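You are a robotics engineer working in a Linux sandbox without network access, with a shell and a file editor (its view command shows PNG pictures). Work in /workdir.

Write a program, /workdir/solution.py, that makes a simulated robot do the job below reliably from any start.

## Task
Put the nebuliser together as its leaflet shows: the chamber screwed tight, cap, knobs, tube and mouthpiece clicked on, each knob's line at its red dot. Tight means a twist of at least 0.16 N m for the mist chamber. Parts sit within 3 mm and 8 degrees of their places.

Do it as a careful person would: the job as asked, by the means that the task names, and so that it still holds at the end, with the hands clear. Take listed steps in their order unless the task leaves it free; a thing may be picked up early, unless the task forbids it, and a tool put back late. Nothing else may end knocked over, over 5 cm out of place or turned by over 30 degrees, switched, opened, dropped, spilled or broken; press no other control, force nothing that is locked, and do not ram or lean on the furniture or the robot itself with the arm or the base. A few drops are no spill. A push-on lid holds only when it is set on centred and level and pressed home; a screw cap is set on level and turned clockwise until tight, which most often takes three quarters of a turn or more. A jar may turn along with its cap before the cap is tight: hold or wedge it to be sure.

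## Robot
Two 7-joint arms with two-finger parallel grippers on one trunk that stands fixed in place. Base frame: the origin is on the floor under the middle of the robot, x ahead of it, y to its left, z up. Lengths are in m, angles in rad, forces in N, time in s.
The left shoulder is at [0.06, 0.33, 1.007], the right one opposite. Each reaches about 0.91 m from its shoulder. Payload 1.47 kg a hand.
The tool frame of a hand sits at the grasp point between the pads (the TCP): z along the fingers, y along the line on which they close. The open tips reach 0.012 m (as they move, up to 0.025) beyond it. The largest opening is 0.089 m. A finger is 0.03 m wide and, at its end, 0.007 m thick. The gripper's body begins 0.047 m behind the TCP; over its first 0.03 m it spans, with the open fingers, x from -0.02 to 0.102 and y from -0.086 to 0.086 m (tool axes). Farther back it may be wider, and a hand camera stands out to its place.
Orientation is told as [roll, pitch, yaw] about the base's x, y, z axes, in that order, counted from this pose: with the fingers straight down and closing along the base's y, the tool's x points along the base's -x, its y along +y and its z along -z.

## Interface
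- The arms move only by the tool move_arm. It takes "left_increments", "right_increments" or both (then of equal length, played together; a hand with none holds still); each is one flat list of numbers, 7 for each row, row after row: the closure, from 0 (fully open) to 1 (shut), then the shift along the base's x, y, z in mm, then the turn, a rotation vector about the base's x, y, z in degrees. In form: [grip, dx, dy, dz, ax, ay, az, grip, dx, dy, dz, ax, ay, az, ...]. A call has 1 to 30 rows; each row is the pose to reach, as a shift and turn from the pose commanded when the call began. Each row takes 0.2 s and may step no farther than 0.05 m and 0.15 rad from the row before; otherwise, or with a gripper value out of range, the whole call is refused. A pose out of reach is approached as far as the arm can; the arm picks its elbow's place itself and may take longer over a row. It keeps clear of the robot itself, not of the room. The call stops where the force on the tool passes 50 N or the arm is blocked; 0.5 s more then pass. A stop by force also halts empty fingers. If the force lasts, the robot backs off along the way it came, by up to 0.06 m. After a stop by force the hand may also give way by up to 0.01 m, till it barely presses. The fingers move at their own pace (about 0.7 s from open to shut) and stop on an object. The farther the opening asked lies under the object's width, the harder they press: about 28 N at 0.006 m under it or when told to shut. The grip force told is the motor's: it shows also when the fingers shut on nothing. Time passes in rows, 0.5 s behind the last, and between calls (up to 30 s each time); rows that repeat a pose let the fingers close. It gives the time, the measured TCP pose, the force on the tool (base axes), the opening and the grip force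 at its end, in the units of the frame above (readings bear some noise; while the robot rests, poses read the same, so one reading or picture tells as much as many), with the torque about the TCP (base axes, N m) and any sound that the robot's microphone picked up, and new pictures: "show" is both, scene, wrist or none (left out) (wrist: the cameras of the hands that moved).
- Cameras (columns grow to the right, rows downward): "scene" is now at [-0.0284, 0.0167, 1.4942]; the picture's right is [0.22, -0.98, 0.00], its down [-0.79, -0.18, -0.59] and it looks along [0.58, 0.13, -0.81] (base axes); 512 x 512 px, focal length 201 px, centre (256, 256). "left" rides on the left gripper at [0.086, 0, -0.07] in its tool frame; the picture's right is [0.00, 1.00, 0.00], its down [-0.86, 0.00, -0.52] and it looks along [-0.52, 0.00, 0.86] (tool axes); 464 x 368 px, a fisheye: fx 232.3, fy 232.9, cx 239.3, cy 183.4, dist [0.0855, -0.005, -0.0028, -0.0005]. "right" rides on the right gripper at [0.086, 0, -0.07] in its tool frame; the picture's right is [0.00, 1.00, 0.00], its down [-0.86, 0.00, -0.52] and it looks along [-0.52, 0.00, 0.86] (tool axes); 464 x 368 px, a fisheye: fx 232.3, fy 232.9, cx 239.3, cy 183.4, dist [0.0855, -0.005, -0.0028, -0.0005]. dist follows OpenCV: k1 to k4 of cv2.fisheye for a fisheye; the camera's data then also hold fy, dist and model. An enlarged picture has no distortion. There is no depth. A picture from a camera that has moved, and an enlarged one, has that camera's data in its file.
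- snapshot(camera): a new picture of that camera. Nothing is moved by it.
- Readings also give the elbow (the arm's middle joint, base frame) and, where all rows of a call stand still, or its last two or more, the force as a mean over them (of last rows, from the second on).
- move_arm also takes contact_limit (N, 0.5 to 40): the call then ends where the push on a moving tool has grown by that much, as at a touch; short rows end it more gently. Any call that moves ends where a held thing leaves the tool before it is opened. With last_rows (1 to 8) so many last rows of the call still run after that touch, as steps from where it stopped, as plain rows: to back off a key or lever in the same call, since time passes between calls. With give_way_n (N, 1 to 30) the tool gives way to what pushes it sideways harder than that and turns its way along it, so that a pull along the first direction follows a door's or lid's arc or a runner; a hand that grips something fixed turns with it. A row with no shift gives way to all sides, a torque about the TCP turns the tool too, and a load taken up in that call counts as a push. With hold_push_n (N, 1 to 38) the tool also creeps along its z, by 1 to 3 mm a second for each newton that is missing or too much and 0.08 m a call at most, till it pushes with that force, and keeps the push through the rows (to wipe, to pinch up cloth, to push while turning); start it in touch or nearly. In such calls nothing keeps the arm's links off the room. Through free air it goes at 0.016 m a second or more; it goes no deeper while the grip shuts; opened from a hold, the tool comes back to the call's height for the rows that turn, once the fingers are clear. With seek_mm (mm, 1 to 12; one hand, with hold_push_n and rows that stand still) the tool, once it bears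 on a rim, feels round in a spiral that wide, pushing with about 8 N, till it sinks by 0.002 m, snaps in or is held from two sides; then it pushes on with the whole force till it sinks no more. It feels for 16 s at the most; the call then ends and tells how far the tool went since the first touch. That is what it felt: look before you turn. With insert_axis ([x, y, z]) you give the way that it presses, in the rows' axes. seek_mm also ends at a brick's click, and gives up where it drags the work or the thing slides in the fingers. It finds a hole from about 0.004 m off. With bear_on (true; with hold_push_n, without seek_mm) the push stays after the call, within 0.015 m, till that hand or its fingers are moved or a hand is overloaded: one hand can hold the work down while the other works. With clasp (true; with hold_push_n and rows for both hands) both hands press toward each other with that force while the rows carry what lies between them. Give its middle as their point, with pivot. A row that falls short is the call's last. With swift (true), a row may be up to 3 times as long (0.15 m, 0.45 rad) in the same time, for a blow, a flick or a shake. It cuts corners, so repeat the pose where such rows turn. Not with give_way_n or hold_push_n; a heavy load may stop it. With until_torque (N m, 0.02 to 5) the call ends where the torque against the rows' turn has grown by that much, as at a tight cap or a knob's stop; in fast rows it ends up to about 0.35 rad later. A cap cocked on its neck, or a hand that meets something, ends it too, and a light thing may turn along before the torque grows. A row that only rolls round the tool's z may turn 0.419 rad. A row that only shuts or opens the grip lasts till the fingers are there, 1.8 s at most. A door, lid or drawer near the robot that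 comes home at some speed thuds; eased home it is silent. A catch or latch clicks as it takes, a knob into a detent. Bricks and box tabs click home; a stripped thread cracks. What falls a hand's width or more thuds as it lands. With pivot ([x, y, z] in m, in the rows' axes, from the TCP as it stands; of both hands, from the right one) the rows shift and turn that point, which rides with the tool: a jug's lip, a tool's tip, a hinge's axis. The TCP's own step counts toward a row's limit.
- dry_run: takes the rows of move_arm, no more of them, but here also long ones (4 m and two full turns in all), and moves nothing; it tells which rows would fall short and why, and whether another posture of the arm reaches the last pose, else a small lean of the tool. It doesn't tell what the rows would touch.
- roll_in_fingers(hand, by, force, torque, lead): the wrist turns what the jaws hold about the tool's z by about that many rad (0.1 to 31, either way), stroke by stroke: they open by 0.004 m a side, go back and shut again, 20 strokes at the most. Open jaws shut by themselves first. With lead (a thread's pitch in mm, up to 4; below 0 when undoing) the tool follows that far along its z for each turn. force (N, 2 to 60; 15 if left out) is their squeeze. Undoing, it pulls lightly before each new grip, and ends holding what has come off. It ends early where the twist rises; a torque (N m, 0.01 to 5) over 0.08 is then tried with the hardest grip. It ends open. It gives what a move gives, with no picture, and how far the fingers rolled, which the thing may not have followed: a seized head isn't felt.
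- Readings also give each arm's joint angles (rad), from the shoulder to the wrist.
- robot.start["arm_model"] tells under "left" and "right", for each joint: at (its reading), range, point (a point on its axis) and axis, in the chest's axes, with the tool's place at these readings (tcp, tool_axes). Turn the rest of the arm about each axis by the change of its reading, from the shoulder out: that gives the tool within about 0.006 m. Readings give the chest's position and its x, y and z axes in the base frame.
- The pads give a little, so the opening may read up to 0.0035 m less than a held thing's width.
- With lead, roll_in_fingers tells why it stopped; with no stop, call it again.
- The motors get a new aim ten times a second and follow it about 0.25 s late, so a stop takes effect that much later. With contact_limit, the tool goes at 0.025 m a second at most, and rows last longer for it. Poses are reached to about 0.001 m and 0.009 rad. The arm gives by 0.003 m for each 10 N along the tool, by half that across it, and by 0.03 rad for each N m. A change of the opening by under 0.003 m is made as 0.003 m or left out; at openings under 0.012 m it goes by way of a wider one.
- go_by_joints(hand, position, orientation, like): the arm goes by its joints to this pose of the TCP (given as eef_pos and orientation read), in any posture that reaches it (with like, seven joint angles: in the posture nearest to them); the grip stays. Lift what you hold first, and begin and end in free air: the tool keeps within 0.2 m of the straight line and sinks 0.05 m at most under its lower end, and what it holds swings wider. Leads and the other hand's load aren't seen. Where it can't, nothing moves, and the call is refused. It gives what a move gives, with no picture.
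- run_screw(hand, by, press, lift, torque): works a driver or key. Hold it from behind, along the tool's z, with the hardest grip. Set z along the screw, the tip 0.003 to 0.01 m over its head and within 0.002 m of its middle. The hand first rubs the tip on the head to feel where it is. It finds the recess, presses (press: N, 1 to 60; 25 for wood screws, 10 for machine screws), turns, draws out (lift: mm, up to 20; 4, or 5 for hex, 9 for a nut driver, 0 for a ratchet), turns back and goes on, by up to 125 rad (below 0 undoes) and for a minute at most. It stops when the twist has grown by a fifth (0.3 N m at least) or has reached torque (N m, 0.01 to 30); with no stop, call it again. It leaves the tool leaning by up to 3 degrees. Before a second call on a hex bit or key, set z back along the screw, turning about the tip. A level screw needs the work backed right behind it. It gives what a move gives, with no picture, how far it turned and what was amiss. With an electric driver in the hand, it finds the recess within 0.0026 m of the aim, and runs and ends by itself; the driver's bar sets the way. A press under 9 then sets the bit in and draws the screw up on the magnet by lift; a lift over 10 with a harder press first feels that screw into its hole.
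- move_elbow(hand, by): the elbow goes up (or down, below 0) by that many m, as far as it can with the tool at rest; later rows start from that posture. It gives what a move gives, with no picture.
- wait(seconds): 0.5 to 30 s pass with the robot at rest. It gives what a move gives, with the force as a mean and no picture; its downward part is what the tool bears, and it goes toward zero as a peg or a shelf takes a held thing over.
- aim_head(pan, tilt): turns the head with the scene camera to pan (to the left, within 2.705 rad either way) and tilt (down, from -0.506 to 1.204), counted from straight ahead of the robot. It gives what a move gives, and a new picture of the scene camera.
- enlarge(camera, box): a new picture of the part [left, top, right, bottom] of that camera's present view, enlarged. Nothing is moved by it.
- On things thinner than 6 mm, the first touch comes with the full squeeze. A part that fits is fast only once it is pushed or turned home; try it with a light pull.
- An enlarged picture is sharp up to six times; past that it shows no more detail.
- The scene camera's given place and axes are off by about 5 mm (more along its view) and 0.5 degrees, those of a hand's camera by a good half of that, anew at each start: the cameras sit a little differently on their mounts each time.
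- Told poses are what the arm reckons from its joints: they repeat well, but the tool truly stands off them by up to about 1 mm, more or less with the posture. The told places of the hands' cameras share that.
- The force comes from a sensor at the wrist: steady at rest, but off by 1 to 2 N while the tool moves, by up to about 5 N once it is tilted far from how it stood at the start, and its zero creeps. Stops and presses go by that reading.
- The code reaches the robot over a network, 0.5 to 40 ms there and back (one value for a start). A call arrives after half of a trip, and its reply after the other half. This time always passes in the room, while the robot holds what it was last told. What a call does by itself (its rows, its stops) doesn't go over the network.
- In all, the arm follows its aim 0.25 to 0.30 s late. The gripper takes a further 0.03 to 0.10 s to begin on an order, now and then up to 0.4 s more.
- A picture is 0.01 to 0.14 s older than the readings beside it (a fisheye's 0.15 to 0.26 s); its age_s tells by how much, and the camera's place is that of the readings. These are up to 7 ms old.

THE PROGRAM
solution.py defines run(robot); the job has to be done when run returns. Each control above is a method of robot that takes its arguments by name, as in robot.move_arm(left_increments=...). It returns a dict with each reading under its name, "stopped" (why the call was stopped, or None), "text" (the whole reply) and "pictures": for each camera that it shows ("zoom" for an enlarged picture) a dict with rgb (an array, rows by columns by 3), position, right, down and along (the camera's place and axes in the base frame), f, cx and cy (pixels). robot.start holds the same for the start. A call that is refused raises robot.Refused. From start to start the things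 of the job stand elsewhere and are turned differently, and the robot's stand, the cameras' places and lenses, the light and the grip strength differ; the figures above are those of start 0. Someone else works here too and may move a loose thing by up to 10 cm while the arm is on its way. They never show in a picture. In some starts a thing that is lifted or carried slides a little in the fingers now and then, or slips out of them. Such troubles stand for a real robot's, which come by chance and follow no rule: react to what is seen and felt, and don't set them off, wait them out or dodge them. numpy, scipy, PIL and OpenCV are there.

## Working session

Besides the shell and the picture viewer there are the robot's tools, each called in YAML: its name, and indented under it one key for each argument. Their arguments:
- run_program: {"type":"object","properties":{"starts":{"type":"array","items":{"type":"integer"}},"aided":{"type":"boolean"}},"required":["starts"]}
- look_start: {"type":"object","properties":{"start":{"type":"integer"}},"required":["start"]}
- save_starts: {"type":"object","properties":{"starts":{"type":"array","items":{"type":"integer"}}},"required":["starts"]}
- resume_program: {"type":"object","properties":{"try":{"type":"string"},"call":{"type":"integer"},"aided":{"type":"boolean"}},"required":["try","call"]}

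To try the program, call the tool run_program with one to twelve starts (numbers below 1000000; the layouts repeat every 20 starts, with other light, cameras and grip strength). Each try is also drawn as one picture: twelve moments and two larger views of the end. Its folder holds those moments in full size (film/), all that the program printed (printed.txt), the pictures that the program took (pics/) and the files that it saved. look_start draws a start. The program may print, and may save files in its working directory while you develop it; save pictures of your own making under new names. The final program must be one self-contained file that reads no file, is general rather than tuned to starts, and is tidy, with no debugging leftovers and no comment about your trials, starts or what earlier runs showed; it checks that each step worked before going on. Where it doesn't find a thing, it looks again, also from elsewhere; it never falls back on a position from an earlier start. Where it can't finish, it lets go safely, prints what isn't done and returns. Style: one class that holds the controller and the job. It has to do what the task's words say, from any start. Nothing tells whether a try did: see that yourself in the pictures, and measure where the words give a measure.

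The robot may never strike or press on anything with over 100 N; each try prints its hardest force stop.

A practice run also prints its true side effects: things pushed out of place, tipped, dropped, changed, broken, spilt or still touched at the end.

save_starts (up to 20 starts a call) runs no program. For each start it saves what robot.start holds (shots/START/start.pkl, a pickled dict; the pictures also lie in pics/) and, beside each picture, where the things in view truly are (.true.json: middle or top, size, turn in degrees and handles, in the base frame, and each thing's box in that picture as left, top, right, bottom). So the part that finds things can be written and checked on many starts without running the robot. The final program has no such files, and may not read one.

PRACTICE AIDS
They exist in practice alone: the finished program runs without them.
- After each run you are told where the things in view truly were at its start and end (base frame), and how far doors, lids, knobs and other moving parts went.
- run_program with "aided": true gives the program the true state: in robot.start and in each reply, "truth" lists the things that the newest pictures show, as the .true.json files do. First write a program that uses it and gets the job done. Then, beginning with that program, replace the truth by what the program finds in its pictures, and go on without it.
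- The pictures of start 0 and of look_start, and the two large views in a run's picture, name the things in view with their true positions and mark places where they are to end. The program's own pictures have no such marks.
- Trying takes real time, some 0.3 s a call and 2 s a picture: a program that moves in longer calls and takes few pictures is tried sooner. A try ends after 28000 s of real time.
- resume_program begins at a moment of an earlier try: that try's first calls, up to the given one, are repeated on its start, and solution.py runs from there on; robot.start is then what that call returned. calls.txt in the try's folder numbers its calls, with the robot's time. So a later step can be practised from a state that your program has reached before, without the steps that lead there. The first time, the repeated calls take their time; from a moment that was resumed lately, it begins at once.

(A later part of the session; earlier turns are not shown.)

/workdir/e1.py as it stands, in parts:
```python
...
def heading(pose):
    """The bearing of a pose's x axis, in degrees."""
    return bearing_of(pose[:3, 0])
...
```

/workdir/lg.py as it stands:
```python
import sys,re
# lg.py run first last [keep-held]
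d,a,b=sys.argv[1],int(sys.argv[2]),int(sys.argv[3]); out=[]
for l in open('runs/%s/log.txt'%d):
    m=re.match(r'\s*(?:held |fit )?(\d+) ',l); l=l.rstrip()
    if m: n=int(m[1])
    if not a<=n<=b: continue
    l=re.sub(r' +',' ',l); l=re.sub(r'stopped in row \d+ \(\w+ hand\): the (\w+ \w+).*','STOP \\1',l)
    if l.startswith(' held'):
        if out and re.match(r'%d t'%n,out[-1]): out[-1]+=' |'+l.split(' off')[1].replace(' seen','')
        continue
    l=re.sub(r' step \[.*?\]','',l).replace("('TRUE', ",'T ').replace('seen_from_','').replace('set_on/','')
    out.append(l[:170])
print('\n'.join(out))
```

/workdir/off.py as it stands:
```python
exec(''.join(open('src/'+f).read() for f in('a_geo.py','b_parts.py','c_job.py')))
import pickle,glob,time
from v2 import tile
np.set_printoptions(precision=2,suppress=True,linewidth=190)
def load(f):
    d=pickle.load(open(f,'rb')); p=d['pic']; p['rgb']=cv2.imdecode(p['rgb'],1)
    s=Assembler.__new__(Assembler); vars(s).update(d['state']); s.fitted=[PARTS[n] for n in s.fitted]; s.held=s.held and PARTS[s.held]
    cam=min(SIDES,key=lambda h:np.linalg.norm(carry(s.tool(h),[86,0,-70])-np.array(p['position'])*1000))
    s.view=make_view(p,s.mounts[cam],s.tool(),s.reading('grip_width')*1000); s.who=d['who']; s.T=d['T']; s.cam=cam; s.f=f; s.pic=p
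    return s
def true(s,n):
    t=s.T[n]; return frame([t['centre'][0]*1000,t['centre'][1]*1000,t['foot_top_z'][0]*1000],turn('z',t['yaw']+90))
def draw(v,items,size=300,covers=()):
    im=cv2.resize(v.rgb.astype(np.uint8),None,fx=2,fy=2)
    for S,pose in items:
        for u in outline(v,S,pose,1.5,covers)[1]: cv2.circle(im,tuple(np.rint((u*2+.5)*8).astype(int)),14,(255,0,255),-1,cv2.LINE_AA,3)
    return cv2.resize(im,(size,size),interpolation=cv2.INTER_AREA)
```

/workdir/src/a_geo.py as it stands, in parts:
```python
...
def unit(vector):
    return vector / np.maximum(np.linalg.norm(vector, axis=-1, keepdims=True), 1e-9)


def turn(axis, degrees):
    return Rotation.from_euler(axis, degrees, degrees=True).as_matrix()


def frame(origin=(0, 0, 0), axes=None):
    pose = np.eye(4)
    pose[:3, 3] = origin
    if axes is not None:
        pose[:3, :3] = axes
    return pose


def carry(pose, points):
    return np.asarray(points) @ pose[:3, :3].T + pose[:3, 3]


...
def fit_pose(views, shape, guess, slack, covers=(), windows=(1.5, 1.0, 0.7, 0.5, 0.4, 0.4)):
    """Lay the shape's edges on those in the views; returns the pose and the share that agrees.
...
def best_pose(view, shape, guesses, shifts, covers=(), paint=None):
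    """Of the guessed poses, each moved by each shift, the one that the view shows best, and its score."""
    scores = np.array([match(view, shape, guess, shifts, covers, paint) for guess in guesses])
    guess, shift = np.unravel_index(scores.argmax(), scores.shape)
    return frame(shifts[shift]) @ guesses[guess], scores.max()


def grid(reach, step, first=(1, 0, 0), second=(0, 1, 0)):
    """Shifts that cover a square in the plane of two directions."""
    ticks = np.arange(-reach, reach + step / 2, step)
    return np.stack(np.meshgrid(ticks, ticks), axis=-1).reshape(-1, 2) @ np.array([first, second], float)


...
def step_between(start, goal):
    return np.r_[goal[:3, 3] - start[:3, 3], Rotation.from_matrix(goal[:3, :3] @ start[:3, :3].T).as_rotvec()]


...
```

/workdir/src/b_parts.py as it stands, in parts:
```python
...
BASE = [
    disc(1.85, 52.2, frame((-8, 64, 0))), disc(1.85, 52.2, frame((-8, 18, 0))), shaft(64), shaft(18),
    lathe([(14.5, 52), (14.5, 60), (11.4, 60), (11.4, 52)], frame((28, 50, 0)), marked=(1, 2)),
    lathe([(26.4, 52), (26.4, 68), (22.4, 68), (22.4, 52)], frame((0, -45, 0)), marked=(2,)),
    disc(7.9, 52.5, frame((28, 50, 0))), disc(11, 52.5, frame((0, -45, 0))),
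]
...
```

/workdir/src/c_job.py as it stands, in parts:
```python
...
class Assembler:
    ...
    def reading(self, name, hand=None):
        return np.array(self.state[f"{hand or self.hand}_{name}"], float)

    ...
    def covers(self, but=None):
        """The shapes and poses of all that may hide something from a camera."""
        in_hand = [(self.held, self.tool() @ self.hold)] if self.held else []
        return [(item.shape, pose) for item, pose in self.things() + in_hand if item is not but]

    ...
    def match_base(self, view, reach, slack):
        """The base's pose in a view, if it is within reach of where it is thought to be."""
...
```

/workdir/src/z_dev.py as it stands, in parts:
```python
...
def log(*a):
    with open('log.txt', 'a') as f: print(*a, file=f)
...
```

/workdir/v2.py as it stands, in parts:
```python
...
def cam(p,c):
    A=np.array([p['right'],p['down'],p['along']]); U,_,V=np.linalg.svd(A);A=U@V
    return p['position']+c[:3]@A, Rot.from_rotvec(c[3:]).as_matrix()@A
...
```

View /workdir/m.png

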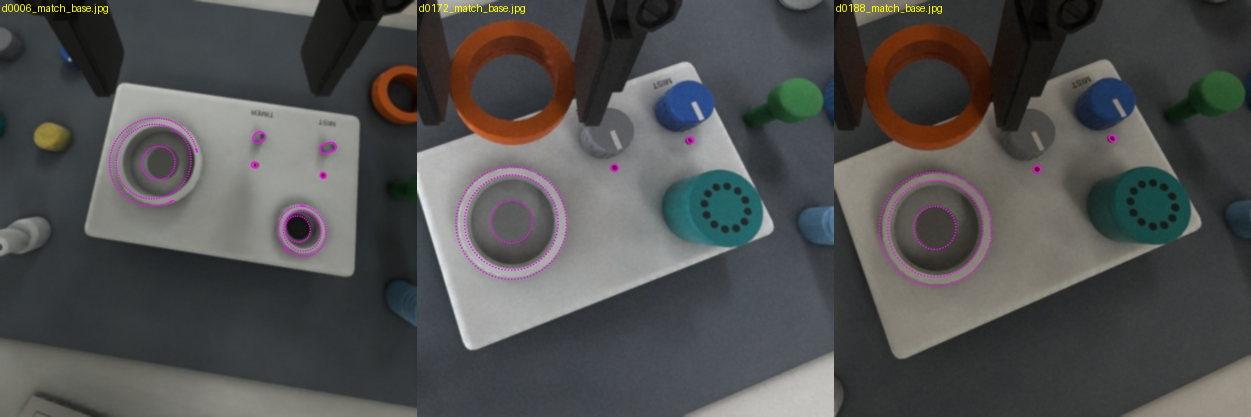

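```bash
cd /workdir && cat > t2.py <<'E'
from off import *
for f in ['runs/021_start29/v0006.pkl','runs/021_start27/v0172.pkl','runs/021_start33/v0188.pkl']:
    s=load(f); v=s.view
    print(f,s.base[:3,3],heading(s.base), s.mounts[s.cam][:3,3])
    ray=unit(carry(s.base,[0,0,52])-v.pose[:3,3])
    for d in range(-16,17,2):
        g=[frame(d*ray)@s.base@frame(axes=turn('z',a)) for a in np.arange(-3,3.1,1)]
        p,sc=best_pose(v,BASE,g,grid(20,1),s.covers())
        q,sh=fit_pose([v],BASE,p,[3,3,5,.01,.01,.03],s.covers())
        print(d,'%.2f'%sc,p[:3,3],'%.1f'%heading(p),'->',q[:3,3],'%.1f %.2f'%(heading(q),sh))
E
python3 t2.py
```

```text
runs/021_start29/v0006.pkl [702.  16. 750.] 2.0 [0. 0. 0.]
-16 0.21 [686.19  31.85 765.98] -1.0 -> [686.19  32.36 765.35] -0.9 0.28
-14 0.22 [684.29  30.87 763.98] 1.0 -> [684.6   30.86 763.68] 0.8 0.29
-12 0.21 [685.39  21.89 761.98] 3.0 -> [685.29  21.57 761.73] 3.2 0.17
-10 0.23 [685.49  22.91 759.99] 3.0 -> [684.98  23.18 759.47] 3.0 0.23
-8 0.28 [684.6   22.93 757.99] 3.0 -> [684.5   23.08 757.81] 3.2 0.26
-6 0.31 [684.7   22.95 755.99] 2.0 -> [684.78  22.84 755.31] 2.1 0.29
-4 0.32 [684.8   22.96 753.99] 2.0 -> [684.76  22.66 754.73] 2.1 0.29
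-2 0.32 [681.9   20.98 752.  ] 4.0 -> [682.    20.96 751.16] 3.8 0.34
0 0.34 [683.  21. 750.] 1.0 -> [683.29  20.92 750.15] 1.1 0.26
2 0.36 [685.1   22.02 748.  ] 3.0 -> [684.96  22.17 747.54] 2.6 0.33
4 0.38 [683.2   24.04 746.01] 2.0 -> [683.79  23.3  745.14] 2.1 0.39
6 0.41 [683.3   24.05 744.01] 2.0 -> [682.25  23.65 741.86] 2.0 0.56
8 0.46 [682.4   25.07 742.01] 2.0 -> [682.11  25.58 738.91] 1.8 0.96
10 0.64 [682.51  26.09 740.01] 2.0 -> [682.11  25.58 738.91] 1.8 0.96
12 0.69 [682.61  26.11 738.02] 2.0 -> [682.12  25.58 738.91] 1.8 0.96
14 0.54 [682.71  26.13 736.02] 2.0 -> [682.11  25.58 738.9 ] 1.8 0.96
16 0.43 [682.81  27.15 734.02] 2.0 -> [682.09  25.58 738.81] 1.8 0.96
runs/021_start27/v0172.pkl [690.24  20.21 753.21] 0.11957099905801788 [-0.95  0.48  0.14]
-16 0.26 [690.38  17.03 768.65] -1.9 -> [690.4   17.24 768.01] -1.7 0.27
-14 0.27 [689.36  20.55 766.72] -2.9 -> [689.44  20.6  766.59] -2.8 0.23
-12 0.28 [689.34  20.08 764.79] -1.9 -> [689.12  20.33 763.96] -1.6 0.27
-10 0.32 [690.33  19.6  762.86] -2.9 -> [690.5   19.7  762.72] -2.7 0.33
-8 0.30 [690.31  20.12 760.93] -2.9 -> [690.25  19.4  761.31] -2.8 0.31
-6 0.33 [690.29  17.65 759.  ] -1.9 -> [690.27  17.94 758.38] -1.9 0.33
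-4 0.32 [690.27  17.17 757.07] 0.1 -> [690.32  16.65 756.38] 0.0 0.31
-2 0.36 [690.25  18.69 755.14] 0.1 -> [690.16  19.35 752.41] 0.1 0.47
0 0.45 [690.24  20.21 753.21] 0.1 -> [690.04  20.57 750.48] 0.1 0.95
2 0.62 [690.22  20.74 751.28] 0.1 -> [690.04  20.58 750.48] 0.1 0.95
4 0.65 [690.2   20.26 749.35] 0.1 -> [690.04  20.57 750.48] 0.1 0.95
6 0.48 [690.18  20.78 747.42] 0.1 -> [690.03  20.57 750.47] 0.1 0.95
8 0.41 [687.17  20.31 745.49] 2.1 -> [687.54  20.65 745.19] 2.4 0.50
10 0.40 [687.15  20.83 743.56] 2.1 -> [687.52  20.7  744.32] 2.4 0.49
12 0.35 [691.13  20.35 741.63] -2.9 -> [690.95  19.61 743.35] -2.6 0.47
14 0.33 [688.11  23.88 739.7 ] -2.9 -> [688.4   23.43 740.95] -3.2 0.31
16 0.35 [689.1   20.4  737.77] -1.9 -> [689.48  20.19 737.8 ] -2.0 0.42
runs/021_start33/v0188.pkl [691.94  14.57 750.87] 2.11505102597161 [-1.3  -0.01  2.48]
-16 0.26 [692.23  14.38 766.31] 1.1 -> [692.12  14.16 765.78] 1.3 0.21
-14 0.26 [691.2   15.9  764.38] -0.9 -> [691.54  15.8  763.11] -1.3 0.19
-12 0.27 [692.16  17.42 762.45] -0.9 -> [692.31  17.63 761.93] -0.8 0.24
-10 0.31 [692.12  16.95 760.52] 0.1 -> [692.16  16.92 759.11] 0.3 0.34
-8 0.31 [692.09  17.47 758.59] 0.1 -> [692.11  17.27 758.28] 0.3 0.33
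-6 0.30 [691.05  14.   756.66] -0.9 -> [691.46  14.2  756.38] -1.4 0.27
-4 0.31 [689.02  16.52 754.73] 3.1 -> [689.23  16.78 754.35] 2.9 0.32
-2 0.34 [691.98  15.04 752.8 ] 2.1 -> [692.04  14.84 752.67] 2.1 0.30
0 0.37 [691.94  17.57 750.87] 2.1 -> [692.14  18.37 747.53] 2.6 0.95
2 0.60 [691.91  18.09 748.94] 3.1 -> [692.14  18.37 747.53] 2.6 0.95
4 0.60 [691.87  17.61 747.01] 3.1 -> [692.14  18.38 747.53] 2.6 0.95
6 0.56 [691.84  18.14 745.08] 3.1 -> [692.14  18.38 747.53] 2.6 0.95
8 0.40 [691.8   18.66 743.15] 2.1 -> [692.13  18.38 747.51] 2.6 0.95
10 0.40 [693.76  18.19 741.22] -0.9 -> [694.38  18.35 741.11] -0.9 0.45
12 0.37 [689.73  17.71 739.29] 4.1 -> [690.4   17.96 740.92] 3.7 0.46
14 0.33 [692.69  17.23 737.36] 0.1 -> [692.99  17.42 740.04] 0.5 0.41
16 0.34 [691.66  16.76 735.44] 1.1 -> [691.97  16.93 734.65] 0.8 0.36
```

```bash
cd /workdir && python3 lg.py 021_start33 172 190; ls runs/021_start33 | grep -v -E '^(d|v|s)0'; python3 - <<'E'
import pickle
for n in (6,8,10,12,14,178,183,188):
    try: d=pickle.load(open('/workdir/runs/021_start33/v%04d.pkl'%n,'rb'))
    except Exception as e: continue
    p=d['pic']; print(n,{k:v for k,v in p.items() if k!='rgb'}, d['T'].get('nebuliser base'))
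E
```

```text
172 t282 press_home/play r [664.2 30.9 878.5] yaw 19.3 sl 160.2 L [ 0. 0.1 -0.1 0. ] w 53.6 0
 fit 173 side timer knob 0.53 [666.41 32.12 801.43] yaw 2.1 sl 1.1 T [0.665, 0.031], 0.803, 2.0, 0)
 fit 174 above timer knob 0.79 [664.69 31.52 802.87] yaw 1.7 sl 0.0 T [0.665, 0.031], 0.803, 2.0, 0)
===== cup holder ring after call 174
175 t288 hover/travel/play r [ 553.9 -380. 974.2] yaw 0.1 sl 159.9 L [-0.2 0.2 0.1 0. ] w 88.3 0
176 t294 hover/travel/play l [554.1 379.9 974.5] yaw 0.1 sl 160.2 L [0.2 0.5 0.4 0.01] w 88.8 0
177 t297 hover/travel/play l [523.8 161.3 955.4] yaw -0.0 sl 155.0 L [0.4 0.7 0.5 0. ] w 88.8 0
 survey {'mist chamber': [693.0, 253.0, 0], 'ribbed tube': [762.0, 176.0, 0], 'medicine cup': [588.0, 249.0, 0], 'cup holder ring': [592.0, 163.0, 0], 'green baffle': [67
179 t305 hover/travel/play r [ 608.1 -214.8 896.4] yaw -115.3 sl 157.8 L [ 0. -0.1 -0.1 -0.01] w 88.3 0
180 t309 approach/travel/play l [592.5 163.4 808.9] yaw -20.0 sl 159.7 L [0.1 0.5 0.4 0.03] w 72.0 0
 fit 181 measure cup holder ring 0.59 [591.04 164.25 750.87] yaw 2.1 sl 0.0 T [0.591, 0.16], 0.751, 2.0, 0)
182 t310 pick/take/play l [591.6 164.4 801.3] yaw -20.0 sl 160.2 L [0.2 0.5 0.3 0.02] w 72.0 0
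183 t312 pick/take/play l [591.4 163.9 784.7] yaw -20.0 sl 160.2 L [0.2 0.2 0.3 0.03] w 72.0 0
184 t313 take/grip/play l [591.4 163.8 784.8] yaw -20.0 sl 159.7 L [0.1 0.4 0.3 0.02] w 51.7 19
 fit 185 above cup holder ring 0.44 [591.07 164.49 750.87] yaw -20.0 sl 0.0 T [0.591, 0.16], 0.751, 2.0, 0)
186 t315 lift/play l [591.4 164.1 804.2] yaw -20.0 sl 159.7 L [0.1 0.5 0.1 0.01] w 51.7 18 | [-0.1 -3.8 0.4] tilt 0 yaw 2.0
187 t319 travel/play l [641.4 -11.9 874.7] yaw -20.0 sl 159.8 L [0.1 0.6 0.1 0.02] w 51.7 19 | [-2. -3.7 0.9] tilt 0 yaw 2.0
 fit 188 match_base nebuliser base 0.46 [692.34 17.14 750.87] yaw 2.5 sl 0.0 T [0.692, 0.014], 0.751, 2.0, 0)
!!!!! TROUBLE the base is not where it was
calls.txt
film
film.png
log.txt
pics
printed.txt
solution.py
6 {'position': array([0.691 , 0.0112, 0.969 ]), 'right': array([ 0.175 , -0.9846, -0.0024]), 'down': array([-0.9654, -0.172 ,  0.1957]), 'along': array([-0.1931, -0.032 , -0.9806]), 'f': 288.1, 'cx': 232.4, 'cy': 317.0, 'age_s': 0.233} {'name': 'nebuliser base', 'centre': [0.692, 0.014, 0.785], 'size': [0.18, 0.11, 0.068], 'yaw': -88.0, 'tilt': 0, 'foot_top_z': [0.751, 0.819]}
8 {'position': array([0.6861, 0.0212, 0.9842]), 'right': array([-0.4986, -0.8669,  0.005 ]), 'down': array([-0.8607,  0.4943, -0.1221]), 'along': array([ 0.1034, -0.0652, -0.9925]), 'f': 355.2, 'cx': 234.7, 'cy': 215.5, 'age_s': 0.251} {'name': 'nebuliser base', 'centre': [0.692, 0.014, 0.785], 'size': [0.18, 0.11, 0.068], 'yaw': -88.0, 'tilt': 0, 'foot_top_z': [0.751, 0.819]}
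10 {'position': array([0.6808, 0.0226, 0.9571]), 'right': array([-0.5037, -0.8639, -0.0042]), 'down': array([-0.8078,  0.4692,  0.3567]), 'along': array([-0.3061,  0.1831, -0.9342]), 'f': 264.5, 'cx': 233.4, 'cy': 297.4, 'age_s': 0.234} {'name': 'nebuliser base', 'centre': [0.692, 0.014, 0.785], 'size': [0.18, 0.11, 0.068], 'yaw': -88.0, 'tilt': 0, 'foot_top_z': [0.751, 0.819]}
12 {'position': array([0.6961, 0.0204, 0.9745]), 'right': array([-0.9386, -0.3452, -0.0041]), 'down': array([-0.3437,  0.933 ,  0.1063]), 'along': array([-0.0329,  0.1012, -0.9943]), 'f': 309.0, 'cx': 231.4, 'cy': 304.8, 'age_s': 0.248} {'name': 'nebuliser base', 'centre': [0.692, 0.014, 0.785], 'size': [0.18, 0.11, 0.068], 'yaw': -88.0, 'tilt': 0, 'foot_top_z': [0.751, 0.819]}
14 {'position': array([0.6565, 0.1744, 1.0549]), 'right': array([-0.005 , -1.    ,  0.0044]), 'down': array([-0.9944,  0.0055,  0.1057]), 'along': array([-0.1057, -0.0039, -0.9944]), 'f': 229.2, 'cx': 236.3, 'cy': 266.3, 'age_s': 0.249} {'name': 'nebuliser base', 'centre': [0.692, 0.014, 0.785], 'size': [0.18, 0.11, 0.068], 'yaw': -88.0, 'tilt': 0, 'foot_top_z': [0.751, 0.819]}
178 {'position': array([0.5726, 0.1609, 1.0553]), 'right': array([ 0.002 , -1.    , -0.0053]), 'down': array([-0.9943, -0.0026,  0.1068]), 'along': array([-0.1068,  0.005 , -0.9943]), 'f': 229.2, 'cx': 232.4, 'cy': 266.1, 'age_s': 0.245} {'name': 'nebuliser base', 'centre': [0.692, 0.014, 0.785], 'size': [0.18, 0.11, 0.068], 'yaw': -88.0, 'tilt': 0, 'foot_top_z': [0.751, 0.819]}
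188 {'position': array([ 0.695 , -0.0315,  0.97  ]), 'right': array([-0.3436, -0.9391,  0.0023]), 'down': array([-0.922 ,  0.3378,  0.1891]), 'along': array([-0.1784,  0.0628, -0.982 ]), 'f': 344.6, 'cx': 357.8, 'cy': 274.9, 'age_s': 0.225} {'name': 'nebuliser base', 'centre': [0.692, 0.014, 0.785], 'size': [0.18, 0.11, 0.068], 'yaw': -88.0, 'tilt': 0, 'foot_top_z': [0.751, 0.819]}
```

```bash
cd /workdir && grep -E "survey|seen_from_side" runs/021_start33/log.txt | cut -c1-260; python3 - <<'E'
import os; os.chdir('/workdir')
exec(open('off.py').read())
for n in (14,178,188):
    s=load('runs/021_start33/v%04d.pkl'%n)
    print(n,s.reading('joint angles','left'),step_between(np.eye(4),s.mounts['left'])*[1,1,1,57,57,57],{k:v['centre'][:2] for k,v in s.T.items() if k in('mist chamber','ribbed tube','medicine cup','cup holder ring')})
E
```

```text
   survey {'green baffle': [676.0, 165.0, 0], 'mist chamber': [692.0, 251.0, 0], 'medicine cup': [588.0, 246.0, 0], 'ribbed tube': [761.0, 174.0, 0], 'cup holder ring': [590.0, 161.0, 0]}
   survey {'air filter': [688.0, -136.0, 0], 'filter cap': [690.0, -206.0, 0], 'mouthpiece': [768.0, -133.0, 0], 'timer knob': [610.0, -209.0, 0], 'mist knob': [607.0, -139.0, 0]}
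   survey {'air filter': [687.0, -136.0, 0], 'filter cap': [690.0, -206.0, 0], 'mouthpiece': [768.0, -133.0, 0], 'timer knob': [610.0, -209.0, 0], 'mist knob': [607.0, -139.0, 0]}
   fit 45 seen_from_side air filter 0.98 [718.72  65.1  818.38] yaw 20.0 sl 0.4 step [-0.18 -0.08 -0.19  0.05 -0.13  0.  ] ('TRUE', [0.718, 0.064], 0.82, 2.0, 0)
   fit 45 seen_from_side air filter 0.98 [718.7   65.14 818.4 ] yaw 20.0 sl 0.4 step [-0.18 -0.08 -0.17  0.04 -0.12  0.  ] ('TRUE', [0.718, 0.064], 0.82, 2.0, 0)
   fit 51 seen_from_side air filter 0.96 [718.77  65.77 801.48] yaw 2.1 sl 0.0 step [-0.12 -0.06  0.11  0.01 -0.02 -0.  ] ('TRUE', [0.718, 0.065], 0.803, 2.0, 0)
   survey {'filter cap': [690.0, -206.0, 0], 'mouthpiece': [768.0, -133.0, 0], 'timer knob': [610.0, -209.0, 0], 'mist knob': [607.0, -139.0, 0]}
   fit 68 seen_from_side filter cap 0.95 [718.36  65.5  830.87] yaw 20.0 sl 0.3 step [-0.02 -0.01 -0.    0.1  -0.28 -0.  ] ('TRUE', [0.718, 0.065], 0.832, 2.0, 0)
   fit 68 seen_from_side filter cap 0.95 [718.36  65.5  830.87] yaw 20.0 sl 0.3 step [-0.02 -0.01 -0.    0.1  -0.28 -0.  ] ('TRUE', [0.718, 0.065], 0.832, 2.0, 0)
   fit 73 seen_from_side filter cap 0.60 [718.7   65.93 801.89] yaw 2.2 sl 0.1 step [ 0.08  0.04  0.01 -0.03  0.07  0.  ] ('TRUE', [0.718, 0.065], 0.804, 2.0, 0)
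   fit 88 seen_from_side filter cap 0.89 [718.91  66.03 802.07] yaw 2.2 sl 0.1 step [-0.16 -0.08  0.19  0.05 -0.13 -0.  ] ('TRUE', [0.718, 0.065], 0.803, 2.0, 0)
   survey {'mouthpiece': [768.0, -133.0, 0], 'mist knob': [607.0, -139.0, 0], 'timer knob': [610.0, -209.0, 0]}
   survey {'mouthpiece': [768.0, -133.0, 0], 'timer knob': [610.0, -209.0, 0], 'mist knob': [702.0, -151.0, 0]}
   fit 111 seen_from_side mist knob 1.00 [664.23  77.71 823.11] yaw 1.7 sl 1.3 step [ 0.09  0.04 -0.17  0.37 -1.04 -0.  ] ('TRUE', [0.663, 0.077], 0.823, 4.0, 3)
   fit 111 seen_from_side mist knob 1.00 [664.33  77.76 823.05] yaw 1.7 sl 2.3 step [-0.26 -0.12  0.26 -0.26  0.72  0.  ] ('TRUE', [0.663, 0.077], 0.823, 4.0, 3)
   fit 118 seen_from_side mist knob 0.88 [664.2   77.5  803.78] yaw 2.1 sl 0.1 step [ 0.03  0.01 -0.09  0.03 -0.08  0.  ] ('TRUE', [0.663, 0.077], 0.805, 4.0, 0)
   fit 131 seen_from_side mist knob 0.88 [664.46  77.62 802.45] yaw 2.1 sl 0.1 step [-0.16 -0.08  0.07  0.04 -0.13  0.  ] ('TRUE', [0.663, 0.077], 0.803, 3.0, 0)
   survey {'timer knob': [610.0, -209.0, 0], 'mouthpiece': [768.0, -133.0, 0]}
   fit 149 seen_from_side timer knob 0.75 [666.59  32.13 820.7 ] yaw 2.0 sl 0.5 step [-0.04 -0.02  0.32 -0.22  0.64 -0.  ] ('TRUE', [0.666, 0.031], 0.822, 1.0, 0)
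   fit 149 seen_from_side timer knob 0.75 [666.59  32.13 820.7 ] yaw 2.0 sl 0.5 step [-0.04 -0.02  0.32 -0.22  0.64 -0.  ] ('TRUE', [0.666, 0.031], 0.822, 1.0, 0)
   fit 160 seen_from_side timer knob 0.85 [666.19  32.02 803.52] yaw 2.1 sl 0.0 step [-0.01 -0.01  0.14 -0.01  0.02 -0.  ] ('TRUE', [0.665, 0.031], 0.805, 2.0, 0)
   fit 173 seen_from_side timer knob 0.53 [666.41  32.12 801.43] yaw 2.1 sl 1.1 step [ 0.21  0.1   0.05  0.34 -0.99  0.01] ('TRUE', [0.665, 0.031], 0.803, 2.0, 0)
   survey {'mist chamber': [693.0, 253.0, 0], 'ribbed tube': [762.0, 176.0, 0], 'medicine cup': [588.0, 249.0, 0], 'cup holder ring': [592.0, 163.0, 0], 'green baffle': [677.0, 167.0, 0]}
14 [-0.3   0.12  0.61  2.11 -0.37  0.54  0.57] [-1.3  -0.01  2.48 -0.16  0.27 -0.51] {'cup holder ring': [0.591, 0.161], 'medicine cup': [0.588, 0.245], 'mist chamber': [0.693, 0.25], 'ribbed tube': [0.761, 0.172]}
178 [-0.88 -0.43  1.24  2.37  0.45  0.55  0.08] [-1.3  -0.01  2.48 -0.16  0.27 -0.51] {'cup holder ring': [0.591, 0.16], 'medicine cup': [0.588, 0.245], 'mist chamber': [0.693, 0.25], 'ribbed tube': [0.761, 0.172]}
188 [-2.01 -0.7   2.42  1.64  0.59  0.66 -0.15] [-1.3  -0.01  2.48 -0.16  0.27 -0.51] {'cup holder ring': [0.639, -0.015], 'medicine cup': [0.588, 0.245], 'mist chamber': [0.693, 0.25], 'ribbed tube': [0.761, 0.172]}
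```

```bash
cd /workdir && cat > t2.py <<'E'
from off import *
import sys,re
for r in sorted(glob.glob('runs/021_start*')):
    print(r)
    ns=[int(l.split()[1]) for l in open(r+'/log.txt') if 'match_base' in l]
    for n in ns:
        s=load(r+'/v%04d.pkl'%n); v=s.view
        if n<30: continue
        ray=unit(carry(s.base,[0,0,52])-v.pose[:3,3])
        try: q=s.match_base(v,8,[3,3,4,0,0,.03])
        except Trouble: print('x'); continue
        t=s.T['nebuliser base']['centre']
        print('  ',n,s.cam[0],s.held.name[:10].ljust(10),s.reading('joint angles'),q[:3,3]-[t[0]*1000,t[1]*1000,s.base[2,3]],'bz %.1f'%s.base[2,3])
E
python3 t2.py
```

```text
runs/021_start20
   39 r air filter [ 0.13  0.81  0.61  1.39 -0.64  0.75  0.38] [-0.27 -0.55 -0.28] bz 750.3
   61 r filter cap [ 0.17  0.74  0.52  1.43 -0.52  0.73  0.33] [-0.21 -0.42 -0.09] bz 750.3
   104 r mist knob  [ 0.35  0.64  0.36  1.59 -0.49  0.67  0.6 ] [-0.75  0.23 -0.25] bz 750.3
   145 r timer knob [ 0.43  0.52  0.17  1.74 -0.3   0.56  0.44] [-0.24  0.43 -0.11] bz 750.3
   188 l cup holder [-1.9  -0.7   2.32  1.71  0.67  0.65 -0.2 ] [-0.86 -0.28  1.34] bz 750.3
   213 l medicine c [-0.07  0.62  0.76  1.67 -0.72  0.74  0.65] [-1.24  0.81 -0.99] bz 750.3
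   239 l green baff [-0.02  0.61  0.72  1.62 -0.67  0.77  0.61] [-1.17  0.72 -0.97] bz 750.3
   267 l mist chamb [-0.01  0.52  0.68  1.67 -0.58  0.77  0.56] [-1.09  0.82 -0.55] bz 750.3
   366 l ribbed tub [ 0.14  0.51  0.52  1.55 -0.44  0.83  0.46] [-1.08  0.73 -0.9 ] bz 750.3
   407 r mouthpiece [-0.18  0.43  0.71  1.66 -0.25  0.82 -0.12] [0.86 0.5  0.65] bz 750.3
runs/021_start21
   38 r air filter [ 0.15  0.78  0.55  1.48 -0.69  0.58  0.46] [-0.24  0.23 -0.09] bz 750.3
   63 r filter cap [ 0.29  0.7   0.4   1.5  -0.64  0.59  0.66] [-0.15  0.13  0.13] bz 750.3
   102 r mist knob  [ 0.41  0.67  0.32  1.53 -0.47  0.68  0.6 ] [ 0.13  0.16 -0.11] bz 750.3
   146 r timer knob [ 0.43  0.56  0.18  1.7  -0.31  0.57  0.45] [-0.01  0.29  0.11] bz 750.3
   184 l cup holder [-1.95 -0.67  2.36  1.72  0.65  0.64 -0.22] [0.1  1.09 0.49] bz 750.3
   210 l medicine c [-0.1   0.61  0.76  1.68 -0.7   0.74  0.61] [-0.26 -0.17  2.4 ] bz 750.3
   233 l green baff [-0.07  0.61  0.73  1.63 -0.67  0.77  0.58] [-0.91  0.72  0.29] bz 750.3
   310 l green baff [-0.03  0.59  0.68  1.64 -0.62  0.74  0.56] [-0.35  1.57 -1.04] bz 750.3
   382 l green baff [ 0.01  0.58  0.64  1.64 -0.59  0.73  0.54] [-0.54  2.63 -2.79] bz 750.3
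runs/021_start23
   38 r air filter [ 0.24  0.77  0.45  1.45 -0.71  0.59  0.68] [-0.94 -0.08  0.26] bz 749.4
   64 r filter cap [ 0.29  0.71  0.37  1.49 -0.62  0.58  0.63] [-1.18  0.14  0.34] bz 749.4
   104 r mist knob  [ 0.35  0.66  0.32  1.56 -0.37  0.62  0.34] [-1.12 -0.    0.75] bz 749.4
   140 r timer knob [ 0.48  0.56  0.12  1.68 -0.25  0.56  0.41] [-0.81 -0.04  0.14] bz 749.4
   181 l cup holder [-1.98 -0.73  2.36  1.64  0.66  0.67 -0.21] [-0.69 -0.16  0.9 ] bz 749.4
   217 l medicine c [-0.07  0.67  0.76  1.6  -0.74  0.77  0.62] [-0.96  0.19  1.09] bz 749.4
   241 l green baff [-0.03  0.67  0.72  1.54 -0.68  0.81  0.57] [-1.25 -0.29  1.89] bz 749.4
   310 l green baff [-0.    0.65  0.68  1.54 -0.64  0.79  0.55] [-0.92  1.07 -0.38] bz 749.4
   385 l green baff [ 0.03  0.64  0.63  1.54 -0.59  0.78  0.51] [-0.44  0.36  1.02] bz 749.4
runs/021_start25
   42 r air filter [ 0.04  0.87  0.68  1.41 -0.54  0.59 -0.08] [ 0.68 -0.43 -2.21] bz 750.9
runs/021_start26
   37 r air filter [ 0.14  0.78  0.55  1.49 -0.69  0.56  0.46] [-0.95 -0.15 -0.94] bz 750.0
runs/021_start27
   37 r air filter [ 0.21  0.76  0.47  1.47 -0.72  0.61  0.68] [0.64 0.21 0.33] bz 753.2
   60 r filter cap [ 0.28  0.69  0.38  1.51 -0.61  0.57  0.63] [0.43 0.06 0.63] bz 753.2
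   96 r mist knob  [ 0.35  0.64  0.32  1.57 -0.35  0.64  0.3 ] [ 0.72 -0.05  0.75] bz 753.2
   137 r timer knob [ 0.48  0.55  0.11  1.7  -0.22  0.58  0.37] [0.2  0.35 0.41] bz 753.2
   172 l cup holder [-1.95 -0.72  2.34  1.65  0.65  0.69 -0.19] [ 0.05  0.45 -2.73] bz 753.2
runs/021_start28
   37 r air filter [ 0.22  0.76  0.47  1.47 -0.73  0.6   0.68] [-0.91 -0.11  0.01] bz 751.0
   60 r filter cap [ 0.28  0.69  0.38  1.52 -0.61  0.57  0.63] [-0.93  0.23  0.33] bz 751.0
   101 r mist knob  [ 0.36  0.64  0.32  1.58 -0.38  0.62  0.33] [-0.67 -0.04  0.05] bz 751.0
runs/021_start29
runs/021_start31
   38 r air filter [ 0.2   0.83  0.52  1.38 -0.65  0.6   0.42] [-0.19  0.41 -0.71] bz 750.4
   67 r filter cap [ 0.38  0.71  0.27  1.52 -0.72  0.43  0.77] [-0.21  0.38 -0.42] bz 750.4
   109 r mist knob  [ 0.4   0.71  0.3   1.46 -0.36  0.67  0.32] [-0.36  0.36 -0.45] bz 750.4
   149 r timer knob [ 0.51  0.62  0.11  1.58 -0.25  0.62  0.43] [-0.25  0.2  -0.42] bz 750.4
   191 l cup holder [-2.04 -0.68  2.41  1.67  0.62  0.65 -0.22] [0.17 1.06 0.08] bz 750.4
   217 l medicine c [-0.09  0.64  0.72  1.62 -0.68  0.75  0.56] [0.45 1.19 0.21] bz 750.4
   242 l green baff [-0.02  0.62  0.65  1.58 -0.6   0.76  0.5 ] [ 0.44  1.49 -0.24] bz 750.4
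   266 l mist chamb [-0.02  0.53  0.63  1.64 -0.53  0.76  0.48] [0.69 0.9  0.47] bz 750.4
   398 l ribbed tub [ 0.09  0.54  0.52  1.51 -0.43  0.84  0.39] [ 0.29  0.74 -0.15] bz 750.4
   439 r mouthpiece [-0.05  0.55  0.64  1.47 -0.31  0.89 -0.08] [-0.62  0.02  0.52] bz 750.4
runs/021_start33
   41 r air filter [ 0.21  0.75  0.47  1.48 -0.72  0.59  0.68] [-0.18  0.56  0.44] bz 750.9
   64 r filter cap [ 0.26  0.69  0.39  1.53 -0.61  0.56  0.62] [-0.26  0.74  0.72] bz 750.9
   107 r mist knob  [ 0.41  0.63  0.27  1.59 -0.41  0.62  0.54] [-0.43  0.37  0.49] bz 750.9
   145 r timer knob [ 0.51  0.53  0.06  1.72 -0.21  0.56  0.38] [-0.13  0.73  0.47] bz 750.9
   188 l cup holder [-2.01 -0.7   2.42  1.64  0.59  0.66 -0.15] [ 0.21  4.04 -3.44] bz 750.9
```

```bash
cd /workdir && python3 lg.py 021_start25 34 57; python3 lg.py 021_start28 100 114;  python3 lg.py 021_start21 226 250
```

```text
 fit 34 measure air filter 0.88 [613.12 -73.15 750.93] yaw 3.8 sl 0.0 T [0.613, -0.073], 0.751, -4.0, 0)
35 t86 pick/take/play r [609.7 -75.5 810.4] yaw 50.1 sl 153.4 L [-0.7 0. -0.2 -0.04] w 42.5 0
36 t87 pick/take/play r [611.1 -75.6 789. ] yaw 50.1 sl 152.8 L [-0.9 -0.5 0.1 -0.02] w 42.5 0
37 t89 take/grip/play r [611.1 -76.6 789.2] yaw 50.1 sl 152.8 L [-0.6 -0.2 -0.3 -0.04] w 20.5 4 STOP held thing
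38 t90 take/grip/play r [611. -76.5 789.2] yaw 50.1 sl 152.8 L [-0.4 0.1 -0.1 -0.03] w 20.2 3
 fit 39 above air filter 0.72 [613.67 -73.76 750.93] yaw 50.0 sl 0.0 T [0.614, -0.073], 0.751, -3.0, 0)
40 t92 lift/play r [610.8 -77. 808.9] yaw 50.1 sl 152.8 L [-0.5 0.3 -0.4 -0.05] w 20.2 3 | [ 0.6 1.2 -0.3] tilt 0 yaw -4.0
41 t96 travel/play r [686.3 60.2 871.4] yaw 50.1 sl 152.7 L [-0.6 0. -0.3 -0.03] w 20.2 3 | [-0. 1. 0.2] tilt 0 yaw -3.0
 fit 42 match_base nebuliser base 0.93 [690.65 42.51 750.93] yaw 3.7 sl 0.0 T [0.69, 0.043], 0.751, 4.0, 0)
43 t98 play r [713.2 91.8 871.8] yaw 50.1 sl 152.8 L [-0.9 -0.4 -0.1 -0.03] w 20.2 3 | [ 0.2 0.4 -0.2] tilt 0 yaw -3.0
44 t100 play r [712. 91.2 857.2] yaw 50.1 sl 152.7 L [-0.7 0. 0.2 -0.03] w 20.2 2 | [ 0.3 1. -0.6] tilt 0 yaw -3.0
 fit 46 side air filter 0.85 [715.2 94.3 817.48] yaw 50.1 sl 0.2 T [0.715, 0.095], 0.819, -3.0, 0)
 fit 46 above air filter 0.69 [714.65 94.16 818.94] yaw 50.1 sl 0.2 T [0.715, 0.095], 0.819, -3.0, 0)
 fit 46 side air filter 0.89 [715.3 94.11 817.4 ] yaw 50.1 sl 0.2 T [0.715, 0.095], 0.819, -3.0, 0)
 fit 46 above air filter 0.79 [714.32 93.9 817.4 ] yaw 50.1 sl 0.2 T [0.715, 0.095], 0.819, -3.0, 0)
47 t102 play r [713.2 91.8 852.1] yaw 50.3 sl 153.1 L [-0.7 -0.1 0.1 -0.04] w 20.2 2 | [ 0.1 0.5 -0.5] tilt 1 yaw -3.0
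48 t103 settle/play r [712.1 91.9 852. ] yaw 50.3 sl 153.1 L [-0.7 -0.2 -0.2 -0.04] w 20.2 3 | [ 0.2 0.4 -0.4] tilt 1 yaw -3.0
49 t104 settle/play r [713.1 90.8 852. ] yaw 50.3 sl 153.1 L [-0.7 -0.3 -0.2 -0.03] w 20.2 3 | [ 0.2 0.5 -0.4] tilt 0 yaw -3.0
50 t105 settle/play r [712.3 91.7 852. ] yaw 50.3 sl 153.1 L [-0.9 -0.2 -0.8 -0.05] w 20.2 3 | [ 0. 0.6 -0.4] tilt 1 yaw -3.0
51 t106 settle/play r [713.2 91.9 851.8] yaw 50.3 sl 153.1 L [-0.7 -0.5 -0.6 -0.02] w 20.2 3 | [ 0.1 0.4 -0.2] tilt 1 yaw -3.0
52 t107 lower/play r [713.5 92. 847.2] yaw 50.3 sl 153.2 L [ 0.1 0.4 0.4 -0.01] w 20.2 3 STOP force on | [-0.1 0.4 -0.6] tilt 0 yaw -3.0
53 t108 lower/play r [713.5 91.8 850.9] yaw 50.3 sl 153.1 L [ 0.1 0.4 0.4 -0.01] w 20.2 3 | [-0.2 0.5 -0.3] tilt 0 yaw -3.0
54 t109 lower/settle/play r [713.2 91.8 849.6] yaw 50.3 sl 153.1 L [ 0. 0.5 0.6 -0.01] w 20.2 2 | [0.1 0.5 0. ] tilt 0 yaw -3.0
55 t110 lower/settle/play r [714. 93.2 850. ] yaw 50.3 sl 153.1 L [ 0.1 0.4 0.3 -0.01] w 20.2 3 | [ 0.3 0.1 -0.4] tilt 0 yaw -3.0
56 t111 lower/settle/play r [714. 93.1 849.9] yaw 50.3 sl 153.1 L [ 0.1 0.5 0.3 -0.01] w 20.2 3 | [ 0.3 0.2 -0.3] tilt 0 yaw -3.0
57 t113 lift/play r [714.4 92.5 870.8] yaw 50.3 sl 153.1 L [-0.2 0.3 -0.3 -0.02] w 20.2 3 | [-0.1 0.8 -0.2] tilt 0 yaw -3.0
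!!!!! TROUBLE the air filter does not go on
100 t177 travel/play r [623.9 66.3 870.3] yaw 30.1 sl 159.8 L [ 0.1 -0.2 -0.3 0. ] w 24.0 23 | [ 1.1 -0.5 0.2] tilt 0 yaw 1.0
 fit 101 match_base nebuliser base 0.84 [688.33 23.93 751.05] yaw 1.3 sl 0.0 T [0.689, 0.024], 0.751, 2.0, 0)
102 t179 play r [661.3 87.1 870.1] yaw 29.9 sl 160.2 L [ 0.2 0.1 0.6 -0.01] w 24.0 23 | [ 0.9 -0.3 0.4] tilt 0 yaw 1.0
103 t181 play r [661.4 87.1 856.4] yaw 29.5 sl 160.2 L [ 0.2 -0.2 0. 0.01] w 24.0 23 | [ 0.8 -0.3 0.1] tilt 0 yaw 1.0
 fit 105 side mist knob 0.86 [661.09 87.3 822.91] yaw 0.9 sl 0.2 T [0.662, 0.087], 0.823, 1.0, 0)
 fit 105 above mist knob 0.93 [660.92 87.28 822.65] yaw 0.9 sl 0.1 T [0.662, 0.087], 0.823, 1.0, 0)
 fit 105 side mist knob 0.86 [661.09 87.3 822.91] yaw 0.9 sl 0.2 T [0.662, 0.087], 0.823, 1.0, 0)
 fit 105 above mist knob 0.94 [661.09 87.37 822.91] yaw 1.1 sl 0.2 T [0.662, 0.087], 0.823, 1.0, 0)
106 t184 play r [660.5 87.1 851. ] yaw 30.0 sl 160.2 L [ 0.5 0. -0.1 0.01] w 24.0 23 | [ 1. -0.3 0.5] tilt 0 yaw 1.0
107 t185 settle/play r [661.7 87. 851.4] yaw 30.0 sl 160.2 L [ 0.6 -0.2 -0.2 0.01] w 24.0 23 | [ 0.8 -0.2 0.1] tilt 0 yaw 1.0
108 t186 lower/play r [661.8 87.4 847.1] yaw 30.0 sl 160.2 L [-0.3 0. 0.3 0.01] w 24.0 23 STOP force on | [ 0.7 -0.6 0.4] tilt 1 yaw 2.0
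109 t188 lower/bear/play r [660.6 87.2 844. ] yaw 30.1 sl 160.3 L [1. 2.2 1.2 0. ] w 24.0 23 | [ 0.8 -0.2 0.5] tilt 1 yaw 2.0
110 t189 lower/play r [660.8 87.3 840.7] yaw 30.1 sl 160.5 L [ 0.4 1.9 -0.5 -0.02] w 24.0 23 STOP force on | [ 0.7 -0.2 -0.2] tilt 2 yaw 2.0
111 t190 release/play r [660.8 86.3 841.6] yaw 30.1 sl 160.5 L [-0.3 0.2 -0.1 -0.01] w 36.0 0
112 t192 release/play r [660.4 86.3 882. ] yaw 30.1 sl 160.5 L [-0.4 0.1 0.1 -0.01] w 36.0 0
 fit 113 side mist knob 0.93 [661. 87.38 804.98] yaw 1.3 sl 0.1 T [0.661, 0.087], 0.805, 8.0, 0)
 fit 114 above mist knob 0.87 [660.91 87.6 805.05] yaw 7.3 sl 0.0 T [0.661, 0.087], 0.805, 8.0, 0)
!!!!! TROUBLE the mist knob does not sit right
 fit 226 measure green baffle 0.76 [675.08 182.8 750.32] yaw -1.0 sl 0.0 T [0.675, 0.182], 0.751, -1.0, 0)
227 t382 pick/take/play l [674.8 182.8 833.2] yaw -19.8 sl 160.3 L [-0.1 0.2 0.1 -0.01] w 47.1 0
228 t384 pick/take/play l [674.7 183.1 804.8] yaw -19.9 sl 159.8 L [-0.2 -0.1 0. 0. ] w 47.1 0
229 t385 take/grip/play l [674.7 183.2 804.9] yaw -20.4 sl 159.8 L [-0.1 -0.3 0.2 0. ] w 26.7 18
 fit 230 above green baffle 0.79 [675.27 183.12 750.32] yaw -20.0 sl 0.0 T [0.675, 0.182], 0.751, -1.0, 1)
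231 t387 lift/play l [674.4 183.1 825.4] yaw -20.4 sl 159.8 L [-0.1 0.3 0. -0.02] w 26.7 18 | [ 0. -1. 0.2] tilt 1 yaw 0.0
232 t391 travel/play l [641.2 2.9 913.4] yaw -20.4 sl 159.8 L [ 0.2 0. 0. -0.01] w 26.7 18 | [ 0.2 -0.8 0.2] tilt 1 yaw -1.0
 fit 233 match_base nebuliser base 0.97 [683.09 32.83 750.32] yaw -1.0 sl 0.0 T [0.684, 0.032], 0.751, -1.0, 0)
 fit 234 above medicine cup 0.98 [684.76 -12.7 805.92] yaw -1.0 sl 0.0 T [0.685, -0.013], 0.807, -1.0, 0)
235 t394 play l [684.9 -13.4 913.1] yaw -20.5 sl 159.8 L [-0.2 0.1 0.1 -0.01] w 26.7 18 | [-0.5 -0.6 0.5] tilt 1 yaw -1.0
236 t396 play l [683.9 -11.4 899.6] yaw -20.4 sl 159.8 L [-0.1 0.1 0.1 -0.01] w 26.7 18 | [-0.5 -0.5 1. ] tilt 1 yaw -1.0
 fit 238 side green baffle 0.89 [685.54 -11.98 845.12] yaw -20.0 sl 0.4 T [0.684, -0.012], 0.845, -1.0, 1)
 fit 238 above green baffle 0.79 [685.06 -11.8 845.02] yaw -20.0 sl 0.0 T [0.684, -0.012], 0.845, -1.0, 1)
 fit 238 side green baffle 0.89 [685.54 -11.98 845.12] yaw -20.0 sl 0.4 T [0.684, -0.012], 0.845, -1.0, 1)
 fit 238 above green baffle 0.69 [685.36 -11.9 845.12] yaw -20.0 sl 0.4 T [0.684, -0.012], 0.845, -1.0, 1)
239 t398 play l [683.2 -12.8 894.3] yaw -20.4 sl 159.8 L [-0.2 0. 0. 0. ] w 26.7 18 | [-0.4 -0.8 0.3] tilt 1 yaw -1.0
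240 t399 settle/play l [683.3 -12.7 894.5] yaw -20.4 sl 159.8 L [-0.3 0. 0. 0. ] w 26.7 18 | [-0.5 -0.9 1.1] tilt 1 yaw 0.0
241 t400 settle/play l [684. -12. 894.3] yaw -20.4 sl 159.8 L [-0.4 0.1 0.1 0. ] w 26.7 18 | [-0.2 -0.6 1.3] tilt 1 yaw 0.0
242 t401 settle/play l [684. -12.1 894.4] yaw -20.4 sl 159.8 L [-0.3 0.2 -0.1 0. ] w 26.7 17 | [-0.2 -0.5 1.2] tilt 1 yaw -1.0
243 t402 settle/play l [683.1 -11.9 894.7] yaw -20.4 sl 159.8 L [-0.3 0.1 0. 0. ] w 26.7 18 | [-0.3 -0.7 0.9] tilt 1 yaw -1.0
244 t406 lower/play l [683.5 -12.7 866.4] yaw -20.4 sl 159.8 L [ 0.2 -0.1 0.7 0. ] w 26.7 18 STOP force on | [-0.7 -0.9 0.2] tilt 1 yaw 0.0
245 t407 lower/bear/play l [683. -12.8 866.3] yaw -20.4 sl 160.0 L [-0.2 -0.4 3.8 -0.01] w 26.7 18 | [-1. -0.7 0.3] tilt 1 yaw -1.0
246 t408 lower/bear/play l [683. -12.7 866.3] yaw -20.4 sl 160.2 L [ 1.3 -0.1 8.8 -0.02] w 26.7 18 | [-1. -0.9 0.3] tilt 1 yaw 0.0
247 t410 unload/bear/play l [683.9 -12.6 867.4] yaw -20.4 sl 159.6 L [ 0. 0.1 0.2 -0.01] w 26.7 18 | [-1.2 0. 0.2] tilt 1 yaw -1.0
248 t411 lower/play l [683.8 -12.8 870.8] yaw -20.4 sl 159.6 L [ 0.3 0.1 0. -0.01] w 26.7 18 | [-1.1 -0.8 0.8] tilt 1 yaw -1.0
249 t412 lower/settle/play l [682.7 -12.8 868.8] yaw -20.4 sl 159.6 L [-0.1 0.2 0. -0.01] w 26.7 18 | [-1. -0.8 0.8] tilt 1 yaw -1.0
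250 t413 lower/settle/play l [683. -11.8 868.7] yaw -20.4 sl 159.6 L [ 0.1 0.1 0.1 -0.01] w 26.7 18 | [-1.3 -0.8 0.9] tilt 1 yaw -1.0
```

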